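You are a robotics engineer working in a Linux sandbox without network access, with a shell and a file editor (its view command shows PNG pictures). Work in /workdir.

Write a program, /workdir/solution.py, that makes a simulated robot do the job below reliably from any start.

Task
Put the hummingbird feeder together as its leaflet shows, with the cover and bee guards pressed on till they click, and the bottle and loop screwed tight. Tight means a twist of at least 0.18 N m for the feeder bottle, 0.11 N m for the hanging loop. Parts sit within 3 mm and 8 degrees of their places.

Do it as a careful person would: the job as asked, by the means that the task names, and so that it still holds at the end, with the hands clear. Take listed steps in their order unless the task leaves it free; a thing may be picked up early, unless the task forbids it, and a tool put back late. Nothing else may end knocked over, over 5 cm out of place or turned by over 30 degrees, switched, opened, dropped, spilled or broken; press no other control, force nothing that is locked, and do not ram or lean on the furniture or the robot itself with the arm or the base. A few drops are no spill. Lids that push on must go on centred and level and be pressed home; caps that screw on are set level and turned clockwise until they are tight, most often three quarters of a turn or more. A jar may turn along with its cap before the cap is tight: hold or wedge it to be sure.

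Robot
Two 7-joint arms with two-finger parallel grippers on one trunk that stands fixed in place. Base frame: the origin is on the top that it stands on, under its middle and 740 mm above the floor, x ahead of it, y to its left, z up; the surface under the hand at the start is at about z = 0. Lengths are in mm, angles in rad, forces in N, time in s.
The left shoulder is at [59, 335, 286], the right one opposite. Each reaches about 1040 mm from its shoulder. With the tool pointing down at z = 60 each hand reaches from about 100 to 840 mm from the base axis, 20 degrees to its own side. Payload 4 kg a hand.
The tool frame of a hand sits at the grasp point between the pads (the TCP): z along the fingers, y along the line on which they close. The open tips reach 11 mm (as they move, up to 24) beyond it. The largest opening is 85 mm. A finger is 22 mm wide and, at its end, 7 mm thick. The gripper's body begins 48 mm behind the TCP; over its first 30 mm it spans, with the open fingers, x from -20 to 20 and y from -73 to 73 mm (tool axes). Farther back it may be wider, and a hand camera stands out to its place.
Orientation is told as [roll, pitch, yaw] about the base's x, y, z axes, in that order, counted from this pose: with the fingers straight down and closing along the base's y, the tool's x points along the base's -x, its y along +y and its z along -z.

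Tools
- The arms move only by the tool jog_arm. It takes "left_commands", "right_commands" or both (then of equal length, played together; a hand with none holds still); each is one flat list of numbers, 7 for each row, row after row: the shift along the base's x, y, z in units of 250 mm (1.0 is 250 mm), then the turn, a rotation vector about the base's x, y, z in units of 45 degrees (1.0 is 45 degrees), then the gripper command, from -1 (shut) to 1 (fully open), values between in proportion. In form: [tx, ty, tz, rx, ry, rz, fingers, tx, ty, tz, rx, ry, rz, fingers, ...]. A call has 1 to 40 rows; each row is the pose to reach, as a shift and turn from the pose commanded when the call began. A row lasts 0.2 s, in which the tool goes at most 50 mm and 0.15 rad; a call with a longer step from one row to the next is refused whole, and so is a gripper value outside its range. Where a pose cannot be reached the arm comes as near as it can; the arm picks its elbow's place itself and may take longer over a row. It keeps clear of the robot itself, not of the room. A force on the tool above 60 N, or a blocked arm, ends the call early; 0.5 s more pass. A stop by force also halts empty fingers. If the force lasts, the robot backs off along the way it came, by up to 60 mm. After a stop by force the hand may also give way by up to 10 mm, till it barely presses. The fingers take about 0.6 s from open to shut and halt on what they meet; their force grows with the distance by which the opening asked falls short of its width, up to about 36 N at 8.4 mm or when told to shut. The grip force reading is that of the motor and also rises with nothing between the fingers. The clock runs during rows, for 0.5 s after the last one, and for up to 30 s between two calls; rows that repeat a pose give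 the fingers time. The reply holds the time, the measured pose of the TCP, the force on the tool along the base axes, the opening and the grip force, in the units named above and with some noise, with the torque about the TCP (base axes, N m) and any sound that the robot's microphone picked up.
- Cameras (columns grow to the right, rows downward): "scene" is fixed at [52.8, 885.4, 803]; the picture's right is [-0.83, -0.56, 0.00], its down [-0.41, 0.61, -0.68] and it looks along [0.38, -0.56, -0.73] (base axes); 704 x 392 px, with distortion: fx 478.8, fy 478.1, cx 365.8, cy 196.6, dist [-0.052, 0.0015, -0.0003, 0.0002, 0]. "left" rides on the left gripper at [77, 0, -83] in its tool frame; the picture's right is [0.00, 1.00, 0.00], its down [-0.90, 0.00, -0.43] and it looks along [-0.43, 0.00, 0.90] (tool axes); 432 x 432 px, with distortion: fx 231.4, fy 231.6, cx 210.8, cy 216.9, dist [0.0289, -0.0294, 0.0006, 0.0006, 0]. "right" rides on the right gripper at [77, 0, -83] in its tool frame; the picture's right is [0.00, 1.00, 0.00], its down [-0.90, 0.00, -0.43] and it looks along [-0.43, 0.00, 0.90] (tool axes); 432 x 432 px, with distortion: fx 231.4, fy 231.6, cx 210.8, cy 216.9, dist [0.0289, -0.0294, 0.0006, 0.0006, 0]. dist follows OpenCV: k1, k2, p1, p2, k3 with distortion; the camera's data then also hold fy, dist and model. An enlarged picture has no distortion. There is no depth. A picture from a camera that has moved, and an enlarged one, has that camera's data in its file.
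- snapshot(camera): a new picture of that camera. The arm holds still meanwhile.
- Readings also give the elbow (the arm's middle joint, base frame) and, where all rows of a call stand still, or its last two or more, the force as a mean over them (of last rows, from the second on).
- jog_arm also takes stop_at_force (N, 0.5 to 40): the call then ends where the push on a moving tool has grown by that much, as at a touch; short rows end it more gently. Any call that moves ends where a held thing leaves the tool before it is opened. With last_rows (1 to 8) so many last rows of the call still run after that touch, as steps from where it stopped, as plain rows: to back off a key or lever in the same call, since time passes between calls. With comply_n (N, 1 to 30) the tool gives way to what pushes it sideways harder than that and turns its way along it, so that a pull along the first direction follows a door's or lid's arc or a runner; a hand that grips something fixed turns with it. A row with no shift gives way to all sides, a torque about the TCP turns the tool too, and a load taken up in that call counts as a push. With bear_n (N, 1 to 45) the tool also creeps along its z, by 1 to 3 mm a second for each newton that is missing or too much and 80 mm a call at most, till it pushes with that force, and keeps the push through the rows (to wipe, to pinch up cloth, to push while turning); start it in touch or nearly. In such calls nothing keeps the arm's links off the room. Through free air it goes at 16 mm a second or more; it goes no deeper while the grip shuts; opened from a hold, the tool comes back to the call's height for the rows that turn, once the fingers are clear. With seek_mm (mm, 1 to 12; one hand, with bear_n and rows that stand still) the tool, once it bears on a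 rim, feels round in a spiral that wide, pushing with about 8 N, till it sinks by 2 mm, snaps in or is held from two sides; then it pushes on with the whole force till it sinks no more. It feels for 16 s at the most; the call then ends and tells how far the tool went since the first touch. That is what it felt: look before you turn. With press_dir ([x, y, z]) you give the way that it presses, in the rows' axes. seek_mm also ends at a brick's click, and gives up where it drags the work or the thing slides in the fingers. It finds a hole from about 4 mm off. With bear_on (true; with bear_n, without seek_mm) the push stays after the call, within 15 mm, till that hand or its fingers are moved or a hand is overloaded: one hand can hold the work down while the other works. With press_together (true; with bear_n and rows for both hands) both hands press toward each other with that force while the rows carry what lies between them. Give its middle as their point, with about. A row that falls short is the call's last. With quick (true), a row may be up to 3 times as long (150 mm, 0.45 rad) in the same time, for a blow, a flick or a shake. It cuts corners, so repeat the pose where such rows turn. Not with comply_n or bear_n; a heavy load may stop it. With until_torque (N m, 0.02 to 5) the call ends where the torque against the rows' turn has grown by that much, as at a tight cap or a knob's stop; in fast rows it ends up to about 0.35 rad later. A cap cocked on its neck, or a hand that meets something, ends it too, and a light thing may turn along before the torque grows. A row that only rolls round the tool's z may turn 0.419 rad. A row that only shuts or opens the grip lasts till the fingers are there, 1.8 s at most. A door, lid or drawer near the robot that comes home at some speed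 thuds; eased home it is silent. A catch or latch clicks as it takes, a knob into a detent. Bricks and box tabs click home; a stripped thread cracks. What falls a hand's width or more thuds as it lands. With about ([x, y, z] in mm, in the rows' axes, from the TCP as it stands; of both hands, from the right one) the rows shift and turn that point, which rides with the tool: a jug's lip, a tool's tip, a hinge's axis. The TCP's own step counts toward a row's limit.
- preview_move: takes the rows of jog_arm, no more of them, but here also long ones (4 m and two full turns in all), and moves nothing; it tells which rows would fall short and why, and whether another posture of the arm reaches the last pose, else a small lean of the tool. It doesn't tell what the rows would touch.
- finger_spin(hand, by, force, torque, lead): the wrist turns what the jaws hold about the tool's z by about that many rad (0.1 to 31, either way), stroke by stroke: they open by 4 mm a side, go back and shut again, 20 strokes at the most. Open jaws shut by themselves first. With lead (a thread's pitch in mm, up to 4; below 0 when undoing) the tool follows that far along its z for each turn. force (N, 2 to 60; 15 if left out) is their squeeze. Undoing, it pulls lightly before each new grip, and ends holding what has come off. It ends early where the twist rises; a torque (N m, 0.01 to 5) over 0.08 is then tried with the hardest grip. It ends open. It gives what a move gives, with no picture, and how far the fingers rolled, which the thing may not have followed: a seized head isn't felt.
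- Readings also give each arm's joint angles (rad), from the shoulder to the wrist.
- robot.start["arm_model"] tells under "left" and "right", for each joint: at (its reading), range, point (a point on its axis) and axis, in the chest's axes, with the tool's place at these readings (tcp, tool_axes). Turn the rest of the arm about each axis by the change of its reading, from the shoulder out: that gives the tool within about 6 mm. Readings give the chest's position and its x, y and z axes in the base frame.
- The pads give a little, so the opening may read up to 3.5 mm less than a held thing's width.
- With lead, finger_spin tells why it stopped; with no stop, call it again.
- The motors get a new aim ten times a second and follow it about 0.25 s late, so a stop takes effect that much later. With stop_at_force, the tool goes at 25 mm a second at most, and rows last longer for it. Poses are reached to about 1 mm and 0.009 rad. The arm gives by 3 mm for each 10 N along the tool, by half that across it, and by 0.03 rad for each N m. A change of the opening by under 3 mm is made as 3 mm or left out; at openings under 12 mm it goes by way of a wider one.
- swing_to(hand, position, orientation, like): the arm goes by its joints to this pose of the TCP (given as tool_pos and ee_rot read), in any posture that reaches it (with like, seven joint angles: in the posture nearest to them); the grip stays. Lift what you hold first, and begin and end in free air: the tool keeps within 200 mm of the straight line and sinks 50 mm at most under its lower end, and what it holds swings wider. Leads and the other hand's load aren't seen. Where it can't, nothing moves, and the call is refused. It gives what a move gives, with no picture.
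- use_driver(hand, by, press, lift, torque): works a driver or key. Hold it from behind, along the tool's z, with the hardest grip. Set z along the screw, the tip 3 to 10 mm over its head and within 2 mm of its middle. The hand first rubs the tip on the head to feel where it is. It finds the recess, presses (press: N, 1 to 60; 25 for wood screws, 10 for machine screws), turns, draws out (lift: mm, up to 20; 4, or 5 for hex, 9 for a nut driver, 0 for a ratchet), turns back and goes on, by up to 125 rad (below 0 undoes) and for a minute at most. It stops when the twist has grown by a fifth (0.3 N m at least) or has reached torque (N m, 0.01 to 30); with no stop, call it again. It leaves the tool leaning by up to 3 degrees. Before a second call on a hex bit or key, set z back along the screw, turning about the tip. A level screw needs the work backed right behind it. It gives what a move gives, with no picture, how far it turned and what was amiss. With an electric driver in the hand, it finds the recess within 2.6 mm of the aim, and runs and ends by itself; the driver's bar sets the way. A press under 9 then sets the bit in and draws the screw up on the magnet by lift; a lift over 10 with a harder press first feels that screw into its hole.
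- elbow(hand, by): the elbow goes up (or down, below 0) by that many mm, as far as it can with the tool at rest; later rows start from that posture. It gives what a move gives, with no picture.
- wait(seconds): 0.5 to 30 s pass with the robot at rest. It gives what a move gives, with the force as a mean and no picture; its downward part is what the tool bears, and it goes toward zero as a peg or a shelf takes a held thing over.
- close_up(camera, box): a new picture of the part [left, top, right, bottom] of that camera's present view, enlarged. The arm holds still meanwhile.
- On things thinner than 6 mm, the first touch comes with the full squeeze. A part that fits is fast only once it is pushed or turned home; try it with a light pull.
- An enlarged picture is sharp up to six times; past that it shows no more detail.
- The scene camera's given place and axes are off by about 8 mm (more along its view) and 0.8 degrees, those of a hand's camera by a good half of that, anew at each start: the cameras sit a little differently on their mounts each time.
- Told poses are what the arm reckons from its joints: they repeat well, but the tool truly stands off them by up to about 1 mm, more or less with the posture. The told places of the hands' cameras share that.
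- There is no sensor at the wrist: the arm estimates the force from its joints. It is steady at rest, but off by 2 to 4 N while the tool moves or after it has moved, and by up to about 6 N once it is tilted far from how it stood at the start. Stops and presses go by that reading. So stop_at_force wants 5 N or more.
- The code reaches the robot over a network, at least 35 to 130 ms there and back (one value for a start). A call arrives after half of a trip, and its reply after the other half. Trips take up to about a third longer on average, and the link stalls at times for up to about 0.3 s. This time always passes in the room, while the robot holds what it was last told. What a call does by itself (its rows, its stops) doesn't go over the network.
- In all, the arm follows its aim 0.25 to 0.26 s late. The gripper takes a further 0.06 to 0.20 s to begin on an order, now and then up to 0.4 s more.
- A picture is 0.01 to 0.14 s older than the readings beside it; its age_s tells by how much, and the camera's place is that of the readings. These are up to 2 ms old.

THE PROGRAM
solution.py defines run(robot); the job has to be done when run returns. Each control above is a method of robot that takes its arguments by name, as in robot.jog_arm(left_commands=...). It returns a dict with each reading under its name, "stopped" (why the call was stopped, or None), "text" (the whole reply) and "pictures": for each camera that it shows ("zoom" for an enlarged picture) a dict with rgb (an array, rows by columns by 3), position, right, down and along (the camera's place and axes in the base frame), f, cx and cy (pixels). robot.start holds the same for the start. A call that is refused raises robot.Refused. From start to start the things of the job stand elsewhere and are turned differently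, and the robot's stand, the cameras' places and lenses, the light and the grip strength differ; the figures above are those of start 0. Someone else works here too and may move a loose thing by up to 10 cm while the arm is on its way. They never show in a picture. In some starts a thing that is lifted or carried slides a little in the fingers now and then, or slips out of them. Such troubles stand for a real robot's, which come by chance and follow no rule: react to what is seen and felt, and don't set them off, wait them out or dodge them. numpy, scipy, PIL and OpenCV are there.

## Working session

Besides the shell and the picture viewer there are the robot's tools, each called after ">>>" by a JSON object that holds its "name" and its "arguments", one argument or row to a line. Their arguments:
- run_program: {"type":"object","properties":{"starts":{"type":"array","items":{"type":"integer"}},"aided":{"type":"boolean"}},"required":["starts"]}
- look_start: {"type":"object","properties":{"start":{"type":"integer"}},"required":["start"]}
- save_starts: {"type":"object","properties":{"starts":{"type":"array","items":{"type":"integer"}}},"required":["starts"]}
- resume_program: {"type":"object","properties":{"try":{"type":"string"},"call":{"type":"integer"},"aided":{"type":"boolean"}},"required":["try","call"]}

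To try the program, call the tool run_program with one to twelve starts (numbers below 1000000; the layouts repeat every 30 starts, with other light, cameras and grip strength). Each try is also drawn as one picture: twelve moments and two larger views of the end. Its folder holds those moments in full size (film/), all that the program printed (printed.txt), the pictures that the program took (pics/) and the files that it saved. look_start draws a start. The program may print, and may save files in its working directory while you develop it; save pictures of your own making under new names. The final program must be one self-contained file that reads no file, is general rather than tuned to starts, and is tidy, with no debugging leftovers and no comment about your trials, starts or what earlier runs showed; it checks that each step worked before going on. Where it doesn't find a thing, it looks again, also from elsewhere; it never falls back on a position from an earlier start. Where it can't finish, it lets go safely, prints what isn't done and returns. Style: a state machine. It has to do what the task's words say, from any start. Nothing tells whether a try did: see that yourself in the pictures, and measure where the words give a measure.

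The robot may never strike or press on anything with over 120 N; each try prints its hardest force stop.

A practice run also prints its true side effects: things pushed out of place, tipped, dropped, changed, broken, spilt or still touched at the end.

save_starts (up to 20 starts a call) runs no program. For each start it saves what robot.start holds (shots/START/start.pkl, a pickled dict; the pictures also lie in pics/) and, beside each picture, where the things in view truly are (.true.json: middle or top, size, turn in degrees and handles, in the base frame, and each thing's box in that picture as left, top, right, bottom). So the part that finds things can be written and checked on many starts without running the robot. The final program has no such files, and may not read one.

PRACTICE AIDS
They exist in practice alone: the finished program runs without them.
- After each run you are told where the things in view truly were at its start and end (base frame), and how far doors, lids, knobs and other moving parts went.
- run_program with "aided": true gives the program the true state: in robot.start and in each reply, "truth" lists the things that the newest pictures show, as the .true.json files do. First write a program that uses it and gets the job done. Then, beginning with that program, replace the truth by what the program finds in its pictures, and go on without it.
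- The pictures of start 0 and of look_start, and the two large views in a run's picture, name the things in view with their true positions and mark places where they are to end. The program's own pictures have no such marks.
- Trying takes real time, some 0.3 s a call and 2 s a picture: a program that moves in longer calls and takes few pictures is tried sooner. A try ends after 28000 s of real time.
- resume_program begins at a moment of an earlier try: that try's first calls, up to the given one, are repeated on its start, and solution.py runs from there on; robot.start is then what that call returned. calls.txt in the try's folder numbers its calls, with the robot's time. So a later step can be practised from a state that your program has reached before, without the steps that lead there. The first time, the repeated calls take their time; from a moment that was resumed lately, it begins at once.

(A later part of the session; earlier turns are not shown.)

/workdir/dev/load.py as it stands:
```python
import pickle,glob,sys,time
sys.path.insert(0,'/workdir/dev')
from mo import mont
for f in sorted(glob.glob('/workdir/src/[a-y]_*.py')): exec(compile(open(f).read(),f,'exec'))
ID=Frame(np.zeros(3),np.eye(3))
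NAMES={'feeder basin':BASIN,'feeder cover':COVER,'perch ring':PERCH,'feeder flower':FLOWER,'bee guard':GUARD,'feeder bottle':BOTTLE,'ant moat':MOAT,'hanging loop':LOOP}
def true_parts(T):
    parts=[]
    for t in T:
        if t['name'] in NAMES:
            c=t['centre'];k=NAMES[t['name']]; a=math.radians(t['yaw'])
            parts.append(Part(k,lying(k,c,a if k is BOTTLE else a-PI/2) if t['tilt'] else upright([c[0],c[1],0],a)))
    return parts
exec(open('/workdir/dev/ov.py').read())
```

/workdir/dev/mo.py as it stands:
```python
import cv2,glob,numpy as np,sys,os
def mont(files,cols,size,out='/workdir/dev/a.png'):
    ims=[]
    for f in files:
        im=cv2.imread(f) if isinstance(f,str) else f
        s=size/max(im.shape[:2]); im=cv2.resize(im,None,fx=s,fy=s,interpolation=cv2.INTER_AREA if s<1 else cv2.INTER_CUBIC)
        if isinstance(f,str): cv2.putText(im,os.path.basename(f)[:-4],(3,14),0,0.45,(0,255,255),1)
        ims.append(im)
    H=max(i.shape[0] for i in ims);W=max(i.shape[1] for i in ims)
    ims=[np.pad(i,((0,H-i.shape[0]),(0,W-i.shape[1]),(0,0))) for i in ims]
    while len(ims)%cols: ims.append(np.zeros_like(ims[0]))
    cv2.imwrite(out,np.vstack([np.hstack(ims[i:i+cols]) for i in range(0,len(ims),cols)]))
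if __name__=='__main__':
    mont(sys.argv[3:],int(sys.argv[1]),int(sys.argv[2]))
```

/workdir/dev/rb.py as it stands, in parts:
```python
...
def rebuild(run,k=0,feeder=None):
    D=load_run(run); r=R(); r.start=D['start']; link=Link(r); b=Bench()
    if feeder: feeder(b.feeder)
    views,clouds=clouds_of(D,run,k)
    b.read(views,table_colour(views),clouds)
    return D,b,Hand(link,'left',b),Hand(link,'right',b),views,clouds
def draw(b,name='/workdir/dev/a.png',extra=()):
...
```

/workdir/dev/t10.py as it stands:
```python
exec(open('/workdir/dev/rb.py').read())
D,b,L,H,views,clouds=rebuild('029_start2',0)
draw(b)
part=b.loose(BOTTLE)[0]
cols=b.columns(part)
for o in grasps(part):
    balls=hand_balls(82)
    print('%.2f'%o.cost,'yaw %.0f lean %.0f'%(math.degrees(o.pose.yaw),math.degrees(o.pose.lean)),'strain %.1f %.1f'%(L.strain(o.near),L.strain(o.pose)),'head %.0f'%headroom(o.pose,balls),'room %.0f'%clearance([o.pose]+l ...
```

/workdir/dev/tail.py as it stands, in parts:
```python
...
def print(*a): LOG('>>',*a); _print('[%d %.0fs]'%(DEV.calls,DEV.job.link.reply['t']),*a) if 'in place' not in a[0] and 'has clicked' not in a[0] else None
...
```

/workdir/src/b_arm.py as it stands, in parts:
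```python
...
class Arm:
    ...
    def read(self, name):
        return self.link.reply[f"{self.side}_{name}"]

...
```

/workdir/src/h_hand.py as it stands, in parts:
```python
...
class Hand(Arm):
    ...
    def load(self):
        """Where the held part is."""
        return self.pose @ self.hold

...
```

View /workdir/dev/a.png

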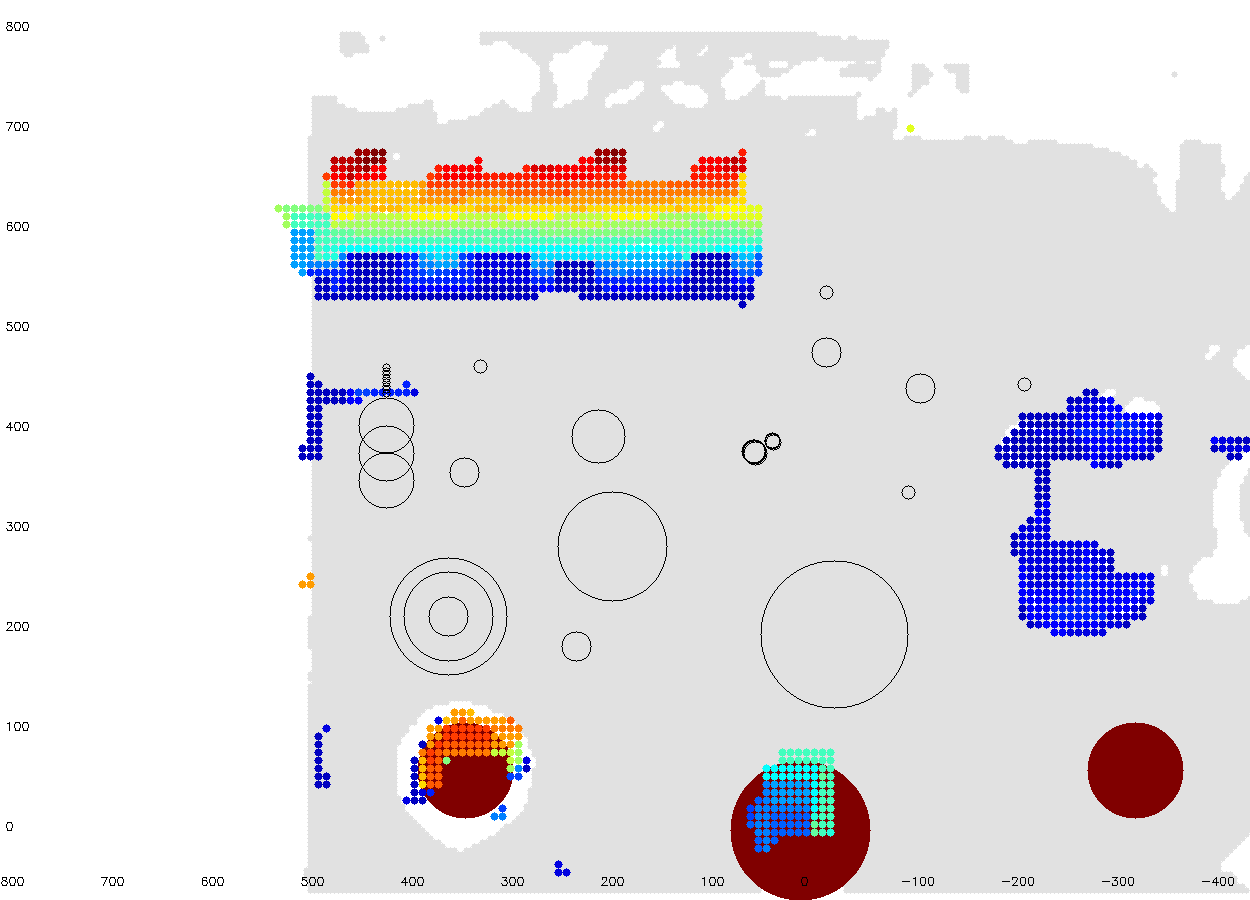

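```bash
cd /workdir && sed -i "s/rebuild('029_start2',0)/rebuild('029_start2',1)/" dev/t10.py && python3 dev/t10.py | cut -c1-100 | sed -n '5,10p;19,24p'; cat > dev/t11.py <<'EOF'
exec(open('/workdir/dev/rb.py').read())
ims=[]
for run,k in [('029_start2',1),('029_start6',0),('029_start6',1),('029_start7',0),('029_start7',1),('029_start7',2)]:
    try: D,b,L,H,views,clouds=rebuild(run,k)
    except Exception as e: print(run,k,e); continue
    ims.append(cv2.resize(draw(b)[:, 150:1050],None,fx=.6,fy=.6,interpolation=cv2.INTER_AREA))
while len(ims)<6: ims.append(ims[0]*0)
cv2.imwrite('dev/a.png',np.vstack([np.hstack(ims[:3]),np.hstack(ims[3:])]))
EOF
time python3 dev/t11.py
```

```text
4.13 yaw -0 lean -7 strain 1.3 1.1 head 24 room -19 nearroom -6
4.00 yaw -0 lean -0 strain 1.7 1.7 head 24 room -9 nearroom -2
4.13 yaw -0 lean 7 strain 1.9 2.0 head 24 room -3 nearroom 12
4.26 yaw -0 lean 15 strain 2.1 2.1 head 23 room -3 nearroom 26
0.31 yaw -0 lean 23 strain 2.2 2.2 head 22 room -4 nearroom 39
0.05 yaw -0 lean 30 strain 2.3 2.3 head 22 room -4 nearroom 52
4.13 yaw 180 lean 7 strain 0.0 0.0 head 24 room -19 nearroom -6
4.00 yaw 180 lean -0 strain 0.0 0.0 head 24 room -9 nearroom -2
0.84 yaw 180 lean -7 strain 0.0 0.0 head 24 room -3 nearroom 12
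0.58 yaw 180 lean -15 strain 0.0 0.0 head 23 room -3 nearroom 26
0.31 yaw 180 lean -23 strain 0.0 0.0 head 22 room -4 nearroom 39
0.05 yaw 180 lean -30 strain 0.0 0.0 head 22 room -4 nearroom 23
real	3m9.142s
user	3m14.837s
sys	0m13.567s
```

View /workdir/dev/a.png

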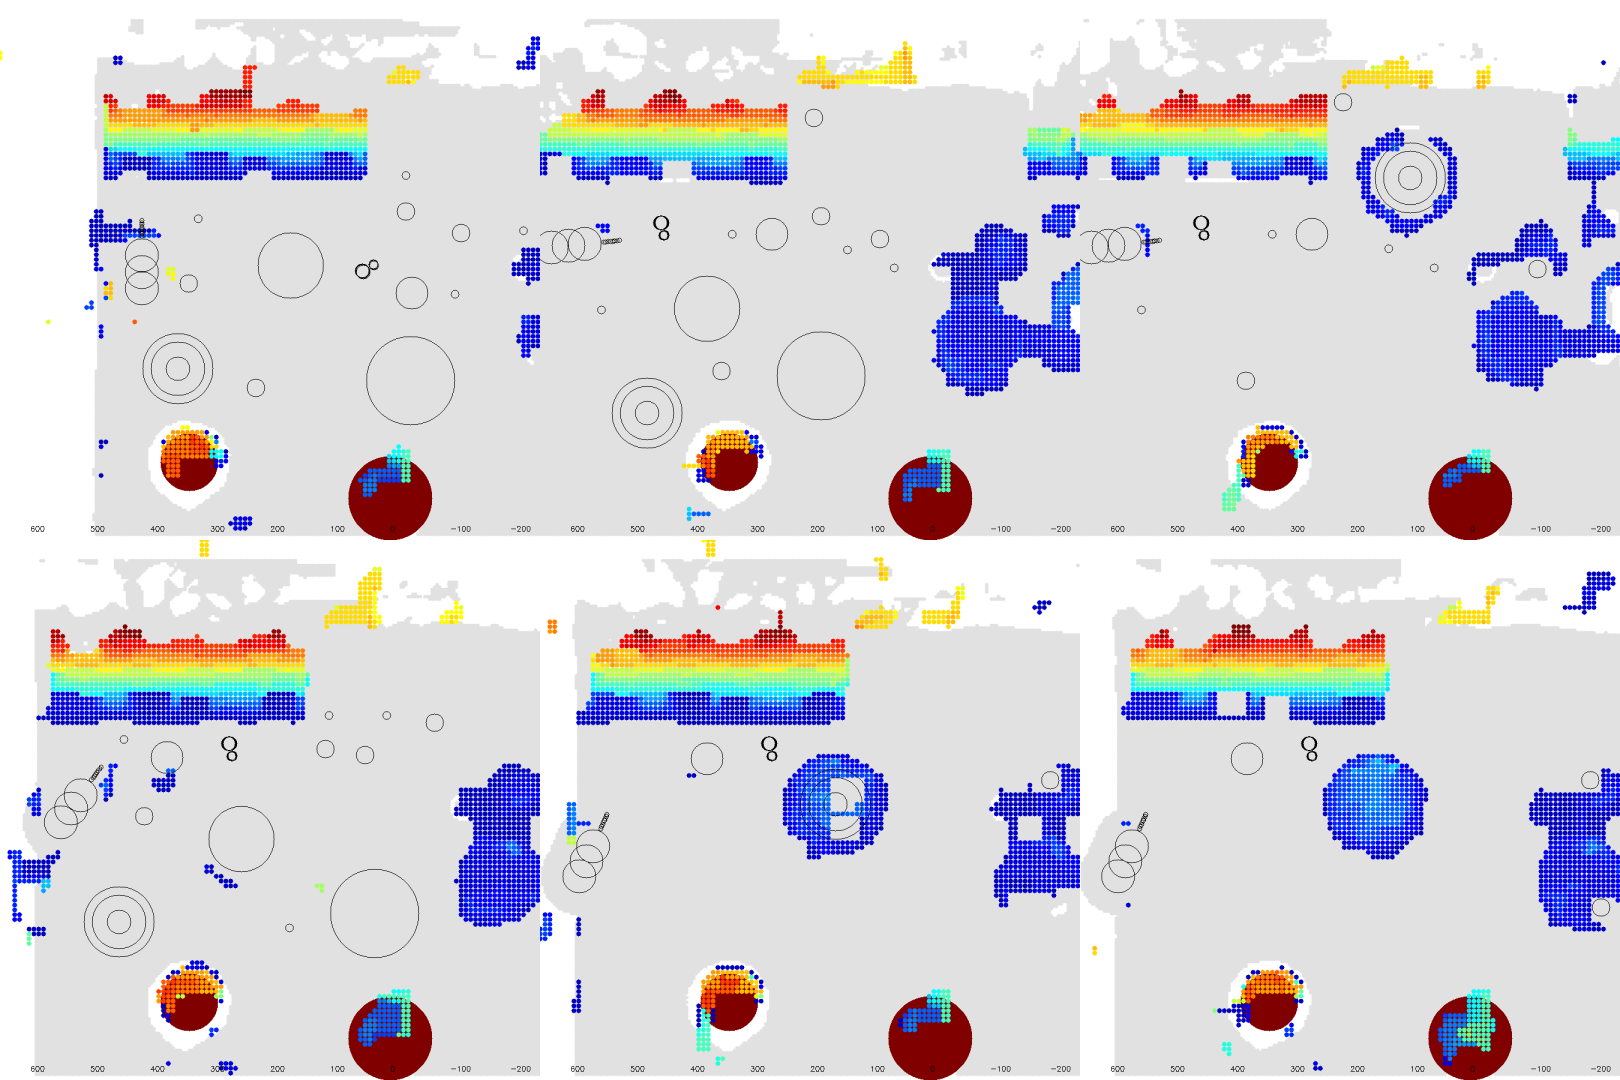

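```bash
cd /workdir && grep -n '>>' runs/029_start6/log.txt | head -12; awk '/#190 /,/#215 /' runs/029_start6/log.txt | cut -c1-220; grep -n 'map' runs/029_start6/log.txt | tail -12
```

```text
110:>> the basin is in place
146:>> the cover has clicked
153:>> the cover is in place
184:>> the perch ring is in place
215:>> the flower is in place
246:>> the flower is in place
261:>> fetch: the fingers did not get a good hold of the flower
275:>> fetch: the flower has slipped out of the fingers
314:>> fetch: the left hand finds no clear pose within reach
373:>> the flower is in place
376:>> fetch: the left hand finds no clear pose within reach
380:>> fetch: the left hand finds no clear pose within reach
  #190 t265 l elb 0  [602.0, 162.3, 82.3] F [-0.1, -1.0, 1.9] g 43.5
   reached left [627.8 187.8  28.2] twist -2.11 lean 34 cost 3.1
   fit #191.19 sup 0.97 len 123 reach 8 [633.5 195.1   0. ] moved [-0.5  1.1  0. ] yaw -0.9 doubt 0.04 0.04 0.009 0.0s
   located flower [633.5 195.1   5. ] yaw -1 T [634.0, 196.0, 5.0] d=[0.5 0.9 0. ] yaw 179.0 tilt 0 z [0.0, 10.0]
  #193 t266 l jog 2  [601.5, 163.0, 82.1] F [-1.0, -1.8, 2.1] g 43.5
   reached left [627.3 188.8  28.2] twist -2.11 lean 34 cost 3.1
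  #194 t267 l jog 2  [611.0, 173.3, 62.7] F [-0.3, -1.2, 1.5] g 43.5
  #195 t271 l jog 14 st8 [627.2, 189.2, 28.0] F [-0.8, -0.5, 1.3] g 43.5
  #196 t272 l jog 3  [626.9, 189.5, 28.3] F [-0.2, -1.2, 1.0] g 0.0
  #197 t274 l jog 3  [626.9, 189.5, 28.2] F [-0.3, -1.2, 1.0] g 44.5
  #198 t275 l jog 3  [606.9, 169.9, 69.8] F [0.0, -0.7, 1.1] g 44.5
>> fetch: the fingers did not get a good hold of the flower
== RECOVER flower real 438
== CHOOSE flower real 438
== FETCH flower real 438
  #200 t281 l jog 23  [242.6, 365.9, 87.0] F [2.6, -1.9, -0.8] g 44.5
   reached left [218.1 351.5  28.5] twist -2.75 lean -26 cost 2.9
   fit #201.20 sup 0.99 len 104 reach 8 [212.9 347.5   0. ] moved [ 0.9 -0.5  0. ] yaw 21.4 doubt 0.05 0.05 0.011 0.0s
   located flower [212.9 347.5   5. ] yaw 21 T [213.0, 349.0, 5.0] d=[0.1 1.5 0. ] yaw 130.0 tilt 0 z [0.0, 10.0]
  #203 t282 l jog 2  [244.1, 365.9, 86.9] F [2.1, -1.9, -1.0] g 44.5
   reached left [219.  351.   28.5] twist -2.75 lean -26 cost 2.9
  #204 t283 l jog 2  [234.2, 360.2, 66.3] F [3.5, -1.0, -0.9] g 44.5
  #205 t286 l jog 14 st8 [218.2, 351.8, 28.3] F [2.3, -1.2, -1.0] g 44.5
  #206 t288 l jog 3  [218.7, 351.9, 29.4] F [2.9, -1.1, 1.9] g 29.3
  #208 t289 l jog 8  [218.9, 351.1, 78.9] F [2.5, -1.0, -1.0] g 0.0 stopped in row 3 (left hand): the held thing left the tool; the commanded pose is now the measured one
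>> fetch: the flower has slipped out of the fingers
== RECOVER flower real 452
  #209 t290 l jog 2  [218.9, 351.1, 78.8] F [2.3, -1.2, -1.5] g 0.0
  #210 t291 l jog 3  [218.9, 351.1, 78.8] F [2.3, -1.2, -1.4] g 14.1
  #211 t293 l jog 3  [218.1, 351.0, 148.9] F [3.2, -0.5, -1.2] g 14.1
== SURVEY flower real 456
  #212 t299 l jog 31  [476.2, 675.2, 369.4] F [0.9, -1.4, 0.1] g 85.1
  #214 t301 l jog 4  [499.1, 569.9, 370.0] F [1.1, -1.2, 0.4] g 85.1
  #216 t302 l jog 4  [574.9, 493.5, 368.9] F [1.0, 0.2, 0.1] g 85.1
  #218 t304 l jog 4  [556.2, 387.7, 371.4] F [0.3, -1.3, -0.9] g 85.1
  #220 t305 l jog 4  [598.2, 288.9, 368.6] F [-0.1, -0.2, 0.0] g 85.1
  #222 t307 l jog 4  [541.5, 198.4, 370.7] F [0.9, -0.9, 0.5] g 85.1
  #224 t308 l jog 4  [543.0, 89.8, 369.9] F [0.3, -0.5, -0.8] g 85.1
  #226 t310 l jog 4  [456.6, 27.1, 370.4] F [1.7, -0.8, 1.1] g 85.1
  #228 t311 l jog 4  [418.3, -73.0, 369.8] F [0.4, -0.5, -0.3] g 85.1
  #230 t312 l jog 4  [314.0, -99.2, 370.5] F [1.6, -1.5, 0.0] g 85.1
  #232 t317 l jog 20  [193.4, 96.1, 330.5] F [1.8, -0.8, -0.4] g 85.1
  #233 t319 l elb 0  [192.9, 95.7, 330.6] F [1.1, 0.3, -0.5] g 85.1
  #235 t321 l jog 4  [235.1, 182.0, 330.1] F [-0.1, -1.4, -0.9] g 85.1
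  #236 t322 l elb 0  [234.7, 181.5, 330.0] F [-0.2, -0.6, -0.7] g 85.1
  #238 t324 l jog 4  [313.0, 236.9, 329.9] F [1.8, -1.3, 1.1] g 85.1
  #240 t325 l jog 4  [289.2, 328.9, 330.1] F [0.9, -0.4, 0.1] g 85.1
  #241 t327 l elb 0  [289.2, 328.9, 330.0] F [1.8, -0.8, -0.3] g 85.1
  #243 t329 l jog 4  [313.9, 421.6, 329.7] F [1.6, -1.1, 0.5] g 85.1
  #245 t330 l jog 4  [236.5, 476.9, 330.0] F [1.8, -0.6, -0.1] g 85.1
  #247 t331 l jog 4  [196.2, 563.8, 329.5] F [1.2, -0.5, 0.0] g 85.1
  #249 t333 l jog 4  [101.1, 557.1, 330.3] F [2.3, -0.6, -0.4] g 85.1
  #250 t334 l elb 0  [101.6, 556.9, 330.2] F [1.5, -0.3, -0.1] g 85.1
   map flower [196. 374.   5.] 
   map flower [660. 212.   5.] 
   map bee guard [314. 548.   7.] 
   map bee guard [440. 330.   7.] 
   map bee guard [384.  60.   7.] 
   map bee guard [416. 136.   7.] 
   map bottle [422. 586.  28.] lying -84
   map ant moat [440. 264.  11.] 
   map hanging loop [450. 446.  10.] lying 12
== CHOOSE flower real 523
== FETCH flower real 523
>> fetch: the left hand finds no clear pose within reach
== RECOVER flower real 523
== CHOOSE flower real 523
== FETCH flower real 523
  #253 t361 l jog 17  [230.0, 383.5, 86.8] F [2.6, -1.5, -0.4] g 44.5
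  #254 t362 l elb 0  [230.3, 383.6, 86.5] F [2.7, -1.6, -0.6] g 44.5
   reached left [202.8 375.8  28.5] twist -3.19 lean -26 cost 2.9
   fit #255.21 sup 0.99 len 104 reach 8 [197.3 374.1   0. ] moved [1.3 0.1 0. ] yaw 69.4 doubt 0.05 0.05 0.012 0.0s
   located flower [197.3 374.1   5. ] yaw 69 T [197.0, 376.0, 5.0] d=[-0.3  1.9 -0. ] yaw 105.0 tilt 0 z [0.0, 10.0]
  #257 t364 l jog 2  [231.6, 383.7, 86.4] F [2.5, -1.5, -0.2] g 44.5
   reached left [204.1 375.9  28.5] twist -3.19 lean -26 cost 2.9
  #258 t364 l jog 2  [221.8, 380.6, 66.1] F [2.3, -1.4, -0.8] g 44.5
  #259 t368 l jog 14 st8 [204.2, 376.3, 28.4] F [2.0, -1.1, -2.3] g 44.5
  #260 t369 l jog 3  [204.1, 376.6, 28.5] F [2.6, -1.0, -1.9] g 29.6
  #262 t372 l jog 8  [378.4, 415.2, 78.4] F [2.5, -1.8, -1.5] g 29.6
   reached left [379.2 414.8  28.6] twist -3.30 lean -26 cost 0.5
  #263 t374 l jog 2  [378.2, 416.0, 50.7] F [2.4, -0.9, 0.0] g 29.6
  #264 t377 l jog 14 st6 [378.4, 415.5, 28.5] F [2.4, 0.0, 0.6] g 29.6 STOP14
     foot [371.3 414.2   0. ]
  #265 t378 l jog 2  [378.3, 415.6, 28.5] F [2.4, 0.1, 0.3] g 29.6
  #266 t379 l jog 3  [378.3, 415.5, 28.5] F [2.6, 0.3, 0.0] g 44.5
  #267 t380 l jog 2  [378.9, 415.5, 73.9] F [2.6, -2.1, -0.9] g 44.5
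== CHOOSE flower real 566
== FETCH flower real 566
  #269 t382 l jog 7  [371.0, 414.3, 92.5] F [2.1, -1.2, -0.3] g 44.5
   reached left [371.3 414.2  27.6] twist -3.41 lean -0 cost 0.0
   fit #270.22 sup 1.00 len 122 reach 8 [371.3 413.8   0. ] moved [ 0.  -0.4  0. ] yaw 59.7 doubt 0.04 0.04 0.009 0.0s
   located flower [371.3 413.8   5. ] yaw 60 T [372.0, 415.0, 5.0] d=[ 0.7  1.2 -0. ] yaw 96.0 tilt 0 z [0.0, 10.0]
  #272 t383 l jog 1  [371.1, 414.2, 92.3] F [2.0, -1.2, -0.4] g 44.5
   reached left [371.3 413.8  27.6] twist -3.40 lean -0 cost 0.0
  #273 t385 l jog 2  [372.0, 414.6, 69.6] F [0.2, -2.1, -0.9] g 44.5
  #274 t389 l jog 15 st8 [371.4, 414.3, 27.6] F [1.7, 0.1, 0.3] g 44.5
  #275 t390 l jog 3  [371.5, 414.4, 27.7] F [1.6, -0.3, 0.5] g 30.0
== MOUNT flower real 576
  #277 t394 l jog 14  [515.4, 170.0, 93.4] F [1.5, -2.2, 0.2] g 30.0
  #278 t396 l elb 0  [515.9, 169.8, 93.7] F [1.9, -0.6, 0.0] g 30.0
   reached left [522.5 142.4  55.8] twist -4.07 lean 0 cost 0.0
   fit #279.23 sup 0.95 len 745 reach 6 [532.9 102.7   0. ] moved [ 0.1 -0.4  0. ] yaw -75.3 doubt 0.04 0.04 0.003 0.0s
   feeder [532.9 102.7   0. ] yaw -75.3 T [533.0, 104.0, 34.0] d=[0.1 1.3 0.5] yaw 15.0 tilt 0 z [17.0, 50.0]
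   held T [517.0, 170.0, 71.0] d=[ 1.   0.5 -0. ] yaw 20.0 tilt 0 z [66.0, 76.0]
  #280 t397 l jog 3  [522.4, 143.1, 72.0] F [0.1, -1.2, 1.1] g 30.0
  #281 t399 l jog 9 st6 [523.2, 142.7, 66.6] F [1.3, -0.7, 0.2] g 30.0 STOP8
     foot [523.3 142.4  38.9]
  #282 t400 l jog 3  [523.2, 142.5, 73.2] F [1.6, -0.5, -0.1] g 30.0
  #283 t402 l jog 9 st6 [523.7, 142.5, 67.1] F [1.0, -0.4, 0.9] g 30.0 STOP8
     foot [523.8 142.3  39.4]
  #284 t404 l jog 3  [522.8, 143.0, 72.6] F [1.2, -0.9, 0.2] g 30.0
  #285 t406 l jog 9 st6 [523.4, 142.6, 60.1] F [1.8, -0.2, 0.3] g 30.0
     foot [523.6 142.4  32.4]
  #286 t407 l jog 2  [523.4, 142.6, 60.2] F [1.7, -0.2, 0.3] g 30.0
  #287 t408 l jog 3  [523.4, 142.6, 60.1] F [2.1, 0.1, 0.4] g 36.9
  #288 t409 l jog 3  [522.9, 142.7, 110.5] F [0.9, -0.8, -0.5] g 36.9
== CONFIRM flower real 602
  #290 t411 l jog 4  [522.0, 142.9, 97.8] F [1.8, -0.5, 0.1] g 39.5
   reached left [522.5 142.4  63. ] twist -4.07 lean -0 cost 0.0
   fit #291.24 sup 0.90 len 696 reach 6 [532.8 102.5   0. ] moved [-0.1 -0.2  0. ] yaw -75.6 doubt 0.04 0.04 0.003 0.0s
   feeder [532.8 102.5   0. ] yaw -75.6 T [534.0, 103.0, 34.0] d=[1.2 0.5 0.5] yaw 15.0 tilt 0 z [17.0, 50.0]
   last flower T [524.0, 143.0, 33.0] d=[1.5 0.8 0. ] yaw 19.0 tilt 0 z [28.0, 38.0]
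   fit #291.25 sup 0.88 len 107 reach 5 [522.8 142.4  28. ] moved [0.3 0.2 0. ] yaw -18.6 doubt 0.14 0.13 0.026 0.0s
>> the flower is in place
== CHOOSE flower real 604
== FETCH flower real 604
>> fetch: the left hand finds no clear pose within reach
== RECOVER flower real 605
== CHOOSE flower real 605
== FETCH flower real 605
>> fetch: the left hand finds no clear pose within reach
== RECOVER flower real 605
== CHOOSE flower real 605
== FETCH flower real 605
>> fetch: the left hand finds no clear pose within reach
== RECOVER flower real 606
== CHOOSE flower real 606
== FETCH flower real 606
>> fetch: the left hand finds no clear pose within reach
== RECOVER flower real 606
== CHOOSE flower real 606
== FETCH flower real 606
>> fetch: the left hand finds no clear pose within reach
== RECOVER flower real 607
== CHOOSE flower real 607
== FETCH flower real 607
>> fetch: the left hand finds no clear pose within reach
== RECOVER flower real 608
== CHOOSE flower real 608
== FETCH flower real 608
>> fetch: the left hand finds no clear pose within reach
== RECOVER flower real 608
== CHOOSE flower real 608
== FETCH flower real 608
>> fetch: the left hand finds no clear pose within reach
== RECOVER flower real 609
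== CHOOSE flower real 609
== FETCH flower real 609
>> fetch: the left hand finds no clear pose within reach
== RECOVER flower real 610
== CHOOSE flower real 610
== FETCH flower real 610
>> fetch: the left hand finds no clear pose within reach
== RECOVER flower real 610
== CHOOSE flower real 610
== FETCH flower real 610
>> fetch: the left hand finds no clear pose within reach
== RECOVER flower real 611
== CHOOSE flower real 611
== FETCH flower real 611
>> fetch: the left hand finds no clear pose within reach
== RECOVER flower real 611
== CHOOSE flower real 611
== FETCH flower real 611
>> fetch: the left hand finds no clear pose within reach
== RECOVER flower real 612
== CHOOSE flower real 612
== FETCH flower real 612
>> fetch: the left hand finds no clear pose within reach
== RECOVER flower real 612
== CHOOSE flower real 612
== FETCH flower real 612
>> fetch: the left hand finds no clear pose within reach
== RECOVER flower real 613
== CHOOSE flower real 613
== FETCH flower real 613
>> fetch: the left hand finds no clear pose within reach
== RECOVER flower real 613
== CHOOSE flower real 613
== FETCH flower real 613
>> fetch: the left hand finds no clear pose within reach
== RECOVER flower real 614
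== CHOOSE flower real 614
== FETCH flower real 614
>> fetch: the left hand finds no clear pose within reach
== RECOVER flower real 615
== CHOOSE flower real 615
== FETCH flower real 615
>> fetch: the left hand finds no clear pose within reach
== RECOVER flower real 615
== CHOOSE flower real 615
== FETCH flower real 615
>> fetch: the left hand finds no clear pose within reach
== RECOVER flower real 616
== CHOOSE flower real 616
== FETCH flower real 616
>> fetch: the left hand finds no clear pose within reach
== FINISH flower real 616
  #292 t424 l jog 6  [521.5, 142.9, 320.5] F [0.7, -1.5, 0.8] g 39.5
>> not done: flower, bee guard, bottle, ant moat, hanging loop
80:   map bottle [422. 586.  28.] lying -84
81:   map ant moat [440. 264.  11.] 
82:   map hanging loop [450. 446.  10.] lying 12
303:   map flower [196. 374.   5.] 
304:   map flower [660. 212.   5.] 
305:   map bee guard [314. 548.   7.] 
306:   map bee guard [440. 330.   7.] 
307:   map bee guard [384.  60.   7.] 
308:   map bee guard [416. 136.   7.] 
309:   map bottle [422. 586.  28.] lying -84
310:   map ant moat [440. 264.  11.] 
311:   map hanging loop [450. 446.  10.] lying 12
```

```bash
cd /workdir && grep -n '>>' runs/029_start7/log.txt | sed -n '16,22p'; grep -n 'bottle\|fit #3[48][0-9]' runs/029_start7/log.txt | head -30 | cut -c1-220; ls runs/029_start7/fit_03[48]*; python3 dev/mo.py 4 400 runs/029_start7/fit_0341* runs/029_start7/fit_0382* 2>&1 | tail -1
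```

```text
489:>> the bee guard is in place
494:>> fetch: the bottle is not where it was
524:>> fetch: the bottle is not where it was
552:>> fetch: the left hand finds no clear pose within reach
556:>> fetch: the left hand finds no clear pose within reach
560:>> fetch: the left hand finds no clear pose within reach
564:>> fetch: the left hand finds no clear pose within reach
34:   map bottle [396. 516.  28.] lying -36
80:   map bottle [396. 522.  28.] lying -36
491:== FETCH bottle real 662
494:>> fetch: the bottle is not where it was
495:== RECOVER bottle real 665
496:== SURVEY bottle real 665
516:   map bottle [ 232. -372.   28.] lying -132
519:== CHOOSE bottle real 719
520:== FETCH bottle real 719
524:>> fetch: the bottle is not where it was
525:== RECOVER bottle real 749
526:== SURVEY bottle real 749
547:   map bottle [ 322. -264.   28.] lying 36
550:== CHOOSE bottle real 815
551:== FETCH bottle real 815
553:== RECOVER bottle real 815
554:== CHOOSE bottle real 815
555:== FETCH bottle real 815
557:== RECOVER bottle real 815
558:== CHOOSE bottle real 815
559:== FETCH bottle real 815
561:== RECOVER bottle real 815
562:== CHOOSE bottle real 815
563:== FETCH bottle real 815
565:== RECOVER bottle real 815
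566:== CHOOSE bottle real 815
567:== FETCH bottle real 815
569:== RECOVER bottle real 815
570:== CHOOSE bottle real 815
571:== FETCH bottle real 815
AttributeError: 'NoneType' object has no attribute 'shape'ls: cannot access 'runs/029_start7/fit_03[48]*': No such file or directory
```

```bash
cd /workdir && sed -n '192,198p' runs/029_start6/calls.txt | cut -c1-200; cp solution.py dev/solution_029.py; cat > solution.py <<'EOF'
import cv2, numpy as np
def run(robot):
    def look(n):
        r=robot.snapshot(camera='left')
        cv2.imwrite('p%d.png'%n,r['pictures']['left']['rgb'][...,::-1])
        print(n,r['t'],r['left_finger_gap'],r['left_tool_pos'],[(t['centre'],t['yaw'],t['tilt']) for t in r['truth'] if 'flower' in t['name'] and t['centre'][0]>600])
    look(0)
    robot.jog_arm(left_commands=[0,0,0,0,0,0,-1]*3)
    look(1)
EOF
```

```text
192 265.5 s preview_move
193 266.5 s jog_arm
194 267.4 s jog_arm
195 270.8 s jog_arm
196 272.4 s jog_arm
197 273.9 s jog_arm
198 275.2 s jog_arm
```

>>> {"name": "resume_program", "arguments": {
  "try": "029_start6",
  "call": 195,
  "aided": true
}}

```text
start 6: the program crashed; ended at 271 s after 1 calls; force stops 0; side effects: none; picture: runs/030_start6/film.png
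truly, at the start (base frame, mm): feeder basin middle [319.0, 373.0, 12.0], turned -75.0 degrees; perch ring middle [205.0, 182.0, 12.0], turned 172.0 degrees; feeder flower middle [213.0, 349.0, 5.0], turned 130.0 degrees; feeder flower middle [433.0, 85.0, 5.0], turned -34.0 degrees; feeder flower middle [470.0, 182.0, 5.0], turned -127.0 degrees; feeder flower middle [634.0, 196.0, 5.0], turned 179.0 degrees; ant moat middle [440.0, 265.0, 11.0], turned -123.0 degrees; feeder cover middle [143.0, 476.0, 17.0], turned 98.0 degrees; bee guard middle [315.0, 548.0, 7.0], turned -19.0 degrees; bee guard middle [442.0, 330.0, 7.0], turned -10.0 degrees; bee guard middle [385.0, 61.0, 7.0], turned 52.0 degrees; bee guard middle [417.0, 137.0, 7.0], turned 17.0 degrees; feeder bottle middle [425.0, 582.0, 28.0], turned -79.0 degrees; hanging loop middle [455.0, 448.0, 10.0], turned 102.0 degrees; feeder leaflet middle [631.0, 456.0, 133.0], turned -91.0 degrees; sealing ring middle [385.0, -20.0, 5.0], turned -90.0 degrees
truly, at the end (base frame, mm): feeder basin middle [533.0, 104.0, 12.0], turned -122.0 degrees; perch ring middle [533.0, 104.0, 26.0], turned -165.0 degrees; feeder flower middle [213.0, 349.0, 5.0], turned 130.0 degrees; feeder flower middle [573.0, 114.0, 33.0], turned -20.0 degrees; feeder flower middle [543.0, 64.0, 33.0], turned -144.0 degrees; feeder flower middle [634.0, 196.0, 5.0], turned 179.0 degrees; ant moat middle [440.0, 265.0, 11.0], turned -123.0 degrees; feeder cover middle [533.0, 104.0, 34.0], turned 15.0 degrees; bee guard middle [315.0, 548.0, 7.0], turned -19.0 degrees; bee guard middle [442.0, 330.0, 7.0], turned -10.0 degrees; bee guard middle [385.0, 61.0, 7.0], turned 52.0 degrees; bee guard middle [417.0, 137.0, 7.0],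 turned 17.0 degrees; feeder bottle middle [425.0, 582.0, 28.0], turned -79.0 degrees; hanging loop middle [455.0, 448.0, 10.0], turned 102.0 degrees; lettuce leaf middle [820.0, 135.0, 172.0], turned 5.0 degrees; feeder leaflet middle [631.0, 456.0, 133.0], turned -91.0 degrees
Traceback (most recent call last):
  File "solution.py", line 7, in run
    look(0)
    ~~~~^^^
  File "solution.py", line 6, in look
    print(n,r['t'],r['left_finger_gap'],r['left_tool_pos'],[(t['centre'],t['yaw'],t['tilt']) for t in r['truth'] if 'flower' in t['name'] and t['centre'][0]>600])
            ~^^^^^
KeyError: 't'
```

```bash
cd /workdir && cat > solution.py <<'EOF'
import cv2, numpy as np
def run(robot):
    def look(n):
        r=robot.close_up(camera='left',box=[130,150,290,310])
        cv2.imwrite('p%d.png'%n,r['pictures']['zoom']['rgb'][...,::-1])
        r=robot.snapshot(camera='left')
        print(n,[(t['centre'],t['yaw'],t['tilt']) for t in r['truth'] if 'flower' in t['name'] and t['centre'][0]>600])
    look(0)
    for n,g in enumerate((34,30,26,0)):
        r=robot.jog_arm(left_commands=[0,0,0,0,0,0,2*g/85-1]*3)
        print(r['left_finger_gap'],r['left_gripper_force'],r['left_tool_pos'],r['left_force'])
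        look(n+1)
EOF
```

```text
(no output)
```

>>> {"name": "resume_program", "arguments": {
  "try": "029_start6",
  "call": 195,
  "aided": true
}}

```text
start 6: the program ran to its end; ended at 276 s after 14 calls; force stops 0; side effects: none; picture: runs/031_start6/film.png
truly, at the start (base frame, mm): feeder basin middle [319.0, 373.0, 12.0], turned -75.0 degrees; perch ring middle [205.0, 182.0, 12.0], turned 172.0 degrees; feeder flower middle [213.0, 349.0, 5.0], turned 130.0 degrees; feeder flower middle [433.0, 85.0, 5.0], turned -34.0 degrees; feeder flower middle [470.0, 182.0, 5.0], turned -127.0 degrees; feeder flower middle [634.0, 196.0, 5.0], turned 179.0 degrees; ant moat middle [440.0, 265.0, 11.0], turned -123.0 degrees; feeder cover middle [143.0, 476.0, 17.0], turned 98.0 degrees; bee guard middle [315.0, 548.0, 7.0], turned -19.0 degrees; bee guard middle [442.0, 330.0, 7.0], turned -10.0 degrees; bee guard middle [385.0, 61.0, 7.0], turned 52.0 degrees; bee guard middle [417.0, 137.0, 7.0], turned 17.0 degrees; feeder bottle middle [425.0, 582.0, 28.0], turned -79.0 degrees; hanging loop middle [455.0, 448.0, 10.0], turned 102.0 degrees; feeder leaflet middle [631.0, 456.0, 133.0], turned -91.0 degrees; sealing ring middle [385.0, -20.0, 5.0], turned -90.0 degrees
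truly, at the end (base frame, mm): feeder basin middle [533.0, 104.0, 12.0], turned -122.0 degrees; perch ring middle [533.0, 104.0, 26.0], turned -165.0 degrees; feeder flower middle [213.0, 349.0, 5.0], turned 130.0 degrees; feeder flower middle [573.0, 114.0, 33.0], turned -20.0 degrees; feeder flower middle [543.0, 64.0, 33.0], turned -144.0 degrees; feeder flower middle [654.0, 221.0, 5.0], turned -178.0 degrees; ant moat middle [440.0, 265.0, 11.0], turned -123.0 degrees; feeder cover middle [533.0, 104.0, 34.0], turned 15.0 degrees; bee guard middle [315.0, 548.0, 7.0], turned -19.0 degrees; bee guard middle [442.0, 330.0, 7.0], turned -10.0 degrees; bee guard middle [385.0, 61.0, 7.0], turned 52.0 degrees; bee guard middle [417.0, 137.0, 7.0], turned 17.0 degrees; feeder bottle middle [425.0, 582.0, 28.0], turned -79.0 degrees; hanging loop middle [455.0, 448.0, 10.0], turned 102.0 degrees; lettuce leaf middle [820.0, 135.0, 172.0], turned 5.0 degrees; feeder leaflet middle [631.0, 456.0, 133.0], turned -91.0 degrees
0 [([634.0, 196.0, 5.0], 179.0, 0)]
33.6 0.0 [626.9, 189.1, 28.1] [-0.8, -0.4, 1.3]
1 [([634.0, 196.0, 5.0], 179.0, 0)]
29.6 0.0 [627.0, 189.2, 28.1] [-0.9, -0.4, 1.3]
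2 [([633.0, 196.0, 5.0], 179.0, 0)]
25.6 0.0 [627.0, 189.6, 28.0] [-0.3, -0.7, 0.9]
3 [([637.0, 200.0, 5.0], -173.0, 0)]
0.0 36.8 [627.0, 189.6, 28.1] [-0.7, -2.2, 1.4]
4 [([654.0, 221.0, 5.0], -178.0, 0)]
```

```bash
cd /workdir && python3 dev/mo.py 4 400 runs/031_start6/p0.png runs/031_start6/p2.png runs/031_start6/p3.png runs/031_start6/p4.png
```

```text
(no output)
```

View /workdir/dev/a.png

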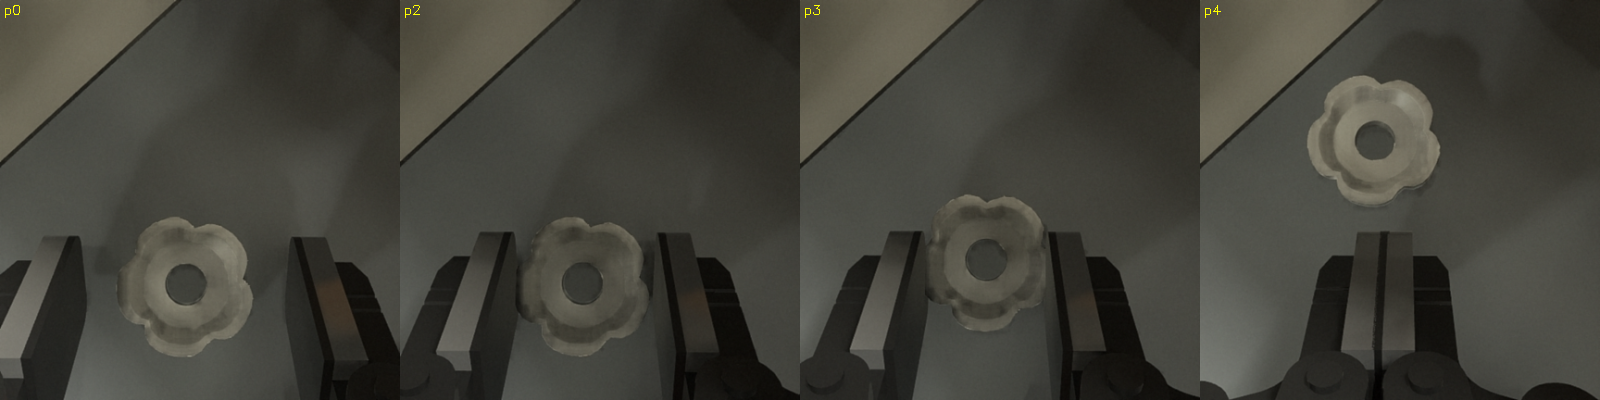

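```bash
cd /workdir && awk '/== MOUNT cover/{n++} n==1' runs/029_start4/log.txt | grep -v 'jog [23]  ' | head -24 | cut -c1-200; echo; grep -n 'held T' runs/029_start*/log.txt | sed 's/.*start\(.\).*d=\(\[[^]]*\]\).*tilt \([0-9]*\).*/\1 \2 \3/' | tr '\n' ';' | sed 's/  */ /g'; echo; python3 - <<'EOF'
import pickle
D=pickle.load(open('/workdir/runs/029_start7/data.pkl','rb')); last=None
for p in D['photos']:
    t=[(t['centre'],t['yaw']) for t in p['truth'] if 'bottle' in t['name']]
    if t and t!=last: print(p['call'],t); last=t
EOF
```

```text
== MOUNT cover real 334
  #115 t172 l jog 14  [404.0, 294.5, 108.9] F [1.8, 1.2, -3.5] g 38.3
   reached left [382.8 376.7  56.8] twist -1.45 lean -0 cost 0.0
   fit #116.5 sup 0.98 len 243 reach 6 [381.4 377.3   0. ] moved [-1.4  0.5  0. ] yaw -0.0 doubt 0.07 0.10 0.000 0.0s
   feeder [381.4 377.3   0. ] yaw -0.0 T [382.0, 377.0, 12.0] d=[ 0.6 -0.3  0. ] yaw -142.0 tilt 0 z [0.0, 24.0]
   held T [404.0, 294.0, 81.0] d=[-0.5 -0.4 -4.7] yaw -30.0 tilt 0 z [64.0, 97.0]
  #117 t173 l jog 4  [380.8, 377.5, 67.7] F [-0.4, 0.3, -2.7] g 38.3
  #118 t175 l jog 8 st6 [381.3, 377.7, 62.9] F [2.1, 2.9, -2.0] g 38.3 STOP6
     foot [381.8 377.7  23.2]
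  #120 t178 l jog 8 st6 [382.6, 376.6, 63.0] F [2.3, 3.2, -0.7] g 38.3 STOP6
     foot [383.1 376.5  23.3]
  #122 t181 l jog 8 st6 [382.6, 378.5, 62.9] F [-1.3, -0.7, -0.6] g 38.3 STOP7
     foot [383.1 378.5  23.2]
  #124 t184 l jog 8 st6 [381.5, 379.3, 62.8] F [-0.1, 0.4, -0.5] g 38.3 STOP6
     foot [382.  379.3  23.1]
  #126 t187 l jog 8 st6 [379.6, 378.5, 62.8] F [0.0, 1.7, -3.3] g 38.3 STOP5
     foot [380.1 378.5  23.1]
  #128 t190 l jog 8 st6 [380.1, 376.6, 63.0] F [0.8, 2.0, -1.0] g 38.3 STOP6
     foot [380.6 376.4  23.3]
  #130 t192 l jog 8 st6 [380.8, 376.0, 63.3] F [1.9, 0.4, -1.6] g 38.3 STOP5
     foot [381.3 375.8  23.6]
  #132 t195 l jog 8 st6 [382.8, 374.3, 63.6] F [0.3, 1.7, -1.3] g 38.3 STOP5
     foot [383.3 374.1  23.9]
  #134 t198 l jog 8 st6 [383.4, 376.1, 63.3] F [1.1, 0.9, 1.0] g 38.3 STOP6

1 [0.1 0.3 0. ] 0;1 [-0.3 0.1 0.3] 0;1 [ 0.4 -0.6 0.2] 0;1 [-1. 1.7 0.2] 3;1 [ 1.1 1.4 -0.3] 1;1 [ 0.1 0.1 -0.1] 0;1 [-0.4 1.3 -0.1] 0;1 [-0.3 0.9 0.2] 0;1 [0.3 0.9 0.8] 0;1 [ 0.3 0.8 -0.3] 0;1 [0.1 1.2 0.4] 1;1 [0. 0.9 0.2] 0;1 [0.1 1.5 0.3] 0;1 [0.4 1.6 0.3] 0;1 [1.1 1.7 0.3] 0;1 [-0.1 0.9 -0.2] 0;1 [-0.3 0.2 0.1] 0;1 [-0. 0.7 1.2] 0;1 [0.3 0.6 1.5] 0;1 [ 0.8 -0. 0.7] 0;1 [-0.2 0.5 0.9] 0;1 [0.3 0.1 0.9] 0;1 [-0. 0.2 1. ] 0;2 [-1.1 0.7 -0. ] 0;2 [-0.2 0.3 1. ] 0;2 [-0.3 1. 0.1] 0;2 [-1.9 1.1 0.1] 1;2 [-0. 1.1 0.4] 2;2 [-0.2 1.3 0.7] 0;2 [0.1 1.1 0.1] 0;2 [-0.4 0.8 -0.4] 0;2 [-0.7 0.2 0.7] 0;2 [-0.2 0.9 -0. ] 0;3 [ 1.1 0.1 -0.4] 0;3 [1. 0.9 0.2] 0;3 [ 0.7 -0.8 -0.6] 5;3 [ 1.3 -0.1 0.1] 0;3 [ 0.7 1. -0. ] 0;3 [0. 0.4 0. ] 0;3 [0.8 0.2 0.3] 0;3 [ 0.6 0.8 -0. ] 0;3 [0.3 0.7 0.1] 0;3 [0.7 0.5 0.5] 0;3 [0.4 0.3 0.5] 0;3 [-0.1 2. 0.6] 0;3 [0.2 2.1 0.8] 0;3 [0.3 1.3 0.9] 0;3 [1.1 1.3 0.9] 0;3 [1. 1.4 0.9] 0;3 [ 0.9 -0.2 -0.3] 0;3 [0.5 0.9 1. ] 0;3 [-0.2 0.2 3.3] 0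;3 [0.3 1. 3.3] 0;3 [0.1 1.5 4.8] 1;3 [1. 1.2 2. ] 0;3 [ 1.2 -0.5 1.7] 0;3 [ 0.5 -0.6 2.3] 1;3 [0.4 0.4 1.8] 0;3 [0.1 0.2 1.7] 0;4 [-0.5 -0.4 -4.7] 0;4 [0.1 0.9 0.1] 0;4 [-0.3 0. -0.2] 0;4 [ 0.4 0.6 -0.2] 0;4 [-1.1 0.1 -0. ] 0;4 [0.4 1.3 0.1] 0;4 [-0.3 1.3 -0.3] 0;4 [-0.2 0. -0. ] 0;4 [-0.1 -0.4 -0.4] 0;4 [0.3 0.5 0.3] 0;4 [-0.4 0.1 -0.3] 0;4 [-0.7 0.2 0.3] 0;4 [-1.4 1. 0.9] 0;4 [-0.7 1.4 1. ] 0;4 [-0.8 1.2 1.1] 0;4 [-0.4 0.7 -0.5] 0;4 [-0.6 0.3 0.2] 0;4 [-0.5 0.2 1.4] 0;6 [0.3 0.6 0.4] 0;6 [0.7 0.7 0. ] 0;6 [-0.8 0.8 -0.7] 0;6 [0.9 0.9 0.1] 0;6 [ 1. 0.5 -0. ] 0;7 [0.4 0.2 0. ] 0;7 [0.3 0.6 0.2] 0;7 [0.9 0.8 0.5] 0;7 [ 1.6 0.4 -0.2] 0;7 [ 1.3 -0.2 0.3] 0;7 [-0.5 -0.5 0.1] 0;7 [0.5 0.6 0.2] 0;7 [ 0. 0.7 -0.4] 0;7 [1.4 0.7 0.3] 1;7 [ 0.7 0.8 -0.4] 0;
2 [([398.0, 518.0, 28.0], -41.0)]
14 [([398.0, 518.0, 28.0], -41.0), ([770.0, -70.0, 259.0], 170.0)]
20 [([398.0, 518.0, 28.0], -41.0)]
42 [([398.0, 518.0, 28.0], -41.0), ([770.0, -70.0, 259.0], 170.0)]
48 [([398.0, 518.0, 28.0], -41.0)]
54 [([398.0, 518.0, 28.0], -41.0), ([770.0, -70.0, 259.0], 170.0)]
60 [([398.0, 518.0, 28.0], -41.0)]
75 [([398.0, 518.0, 28.0], -41.0), ([770.0, -70.0, 259.0], 170.0)]
81 [([398.0, 518.0, 28.0], -41.0)]
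198 [([314.0, 567.0, 28.0], 69.0)]
353 [([314.0, 567.0, 28.0], 69.0), ([770.0, -70.0, 259.0], 170.0)]
361 [([314.0, 567.0, 28.0], 69.0)]
395 [([314.0, 567.0, 28.0], 69.0), ([770.0, -70.0, 259.0], 170.0)]
401 [([314.0, 567.0, 28.0], 69.0)]
```

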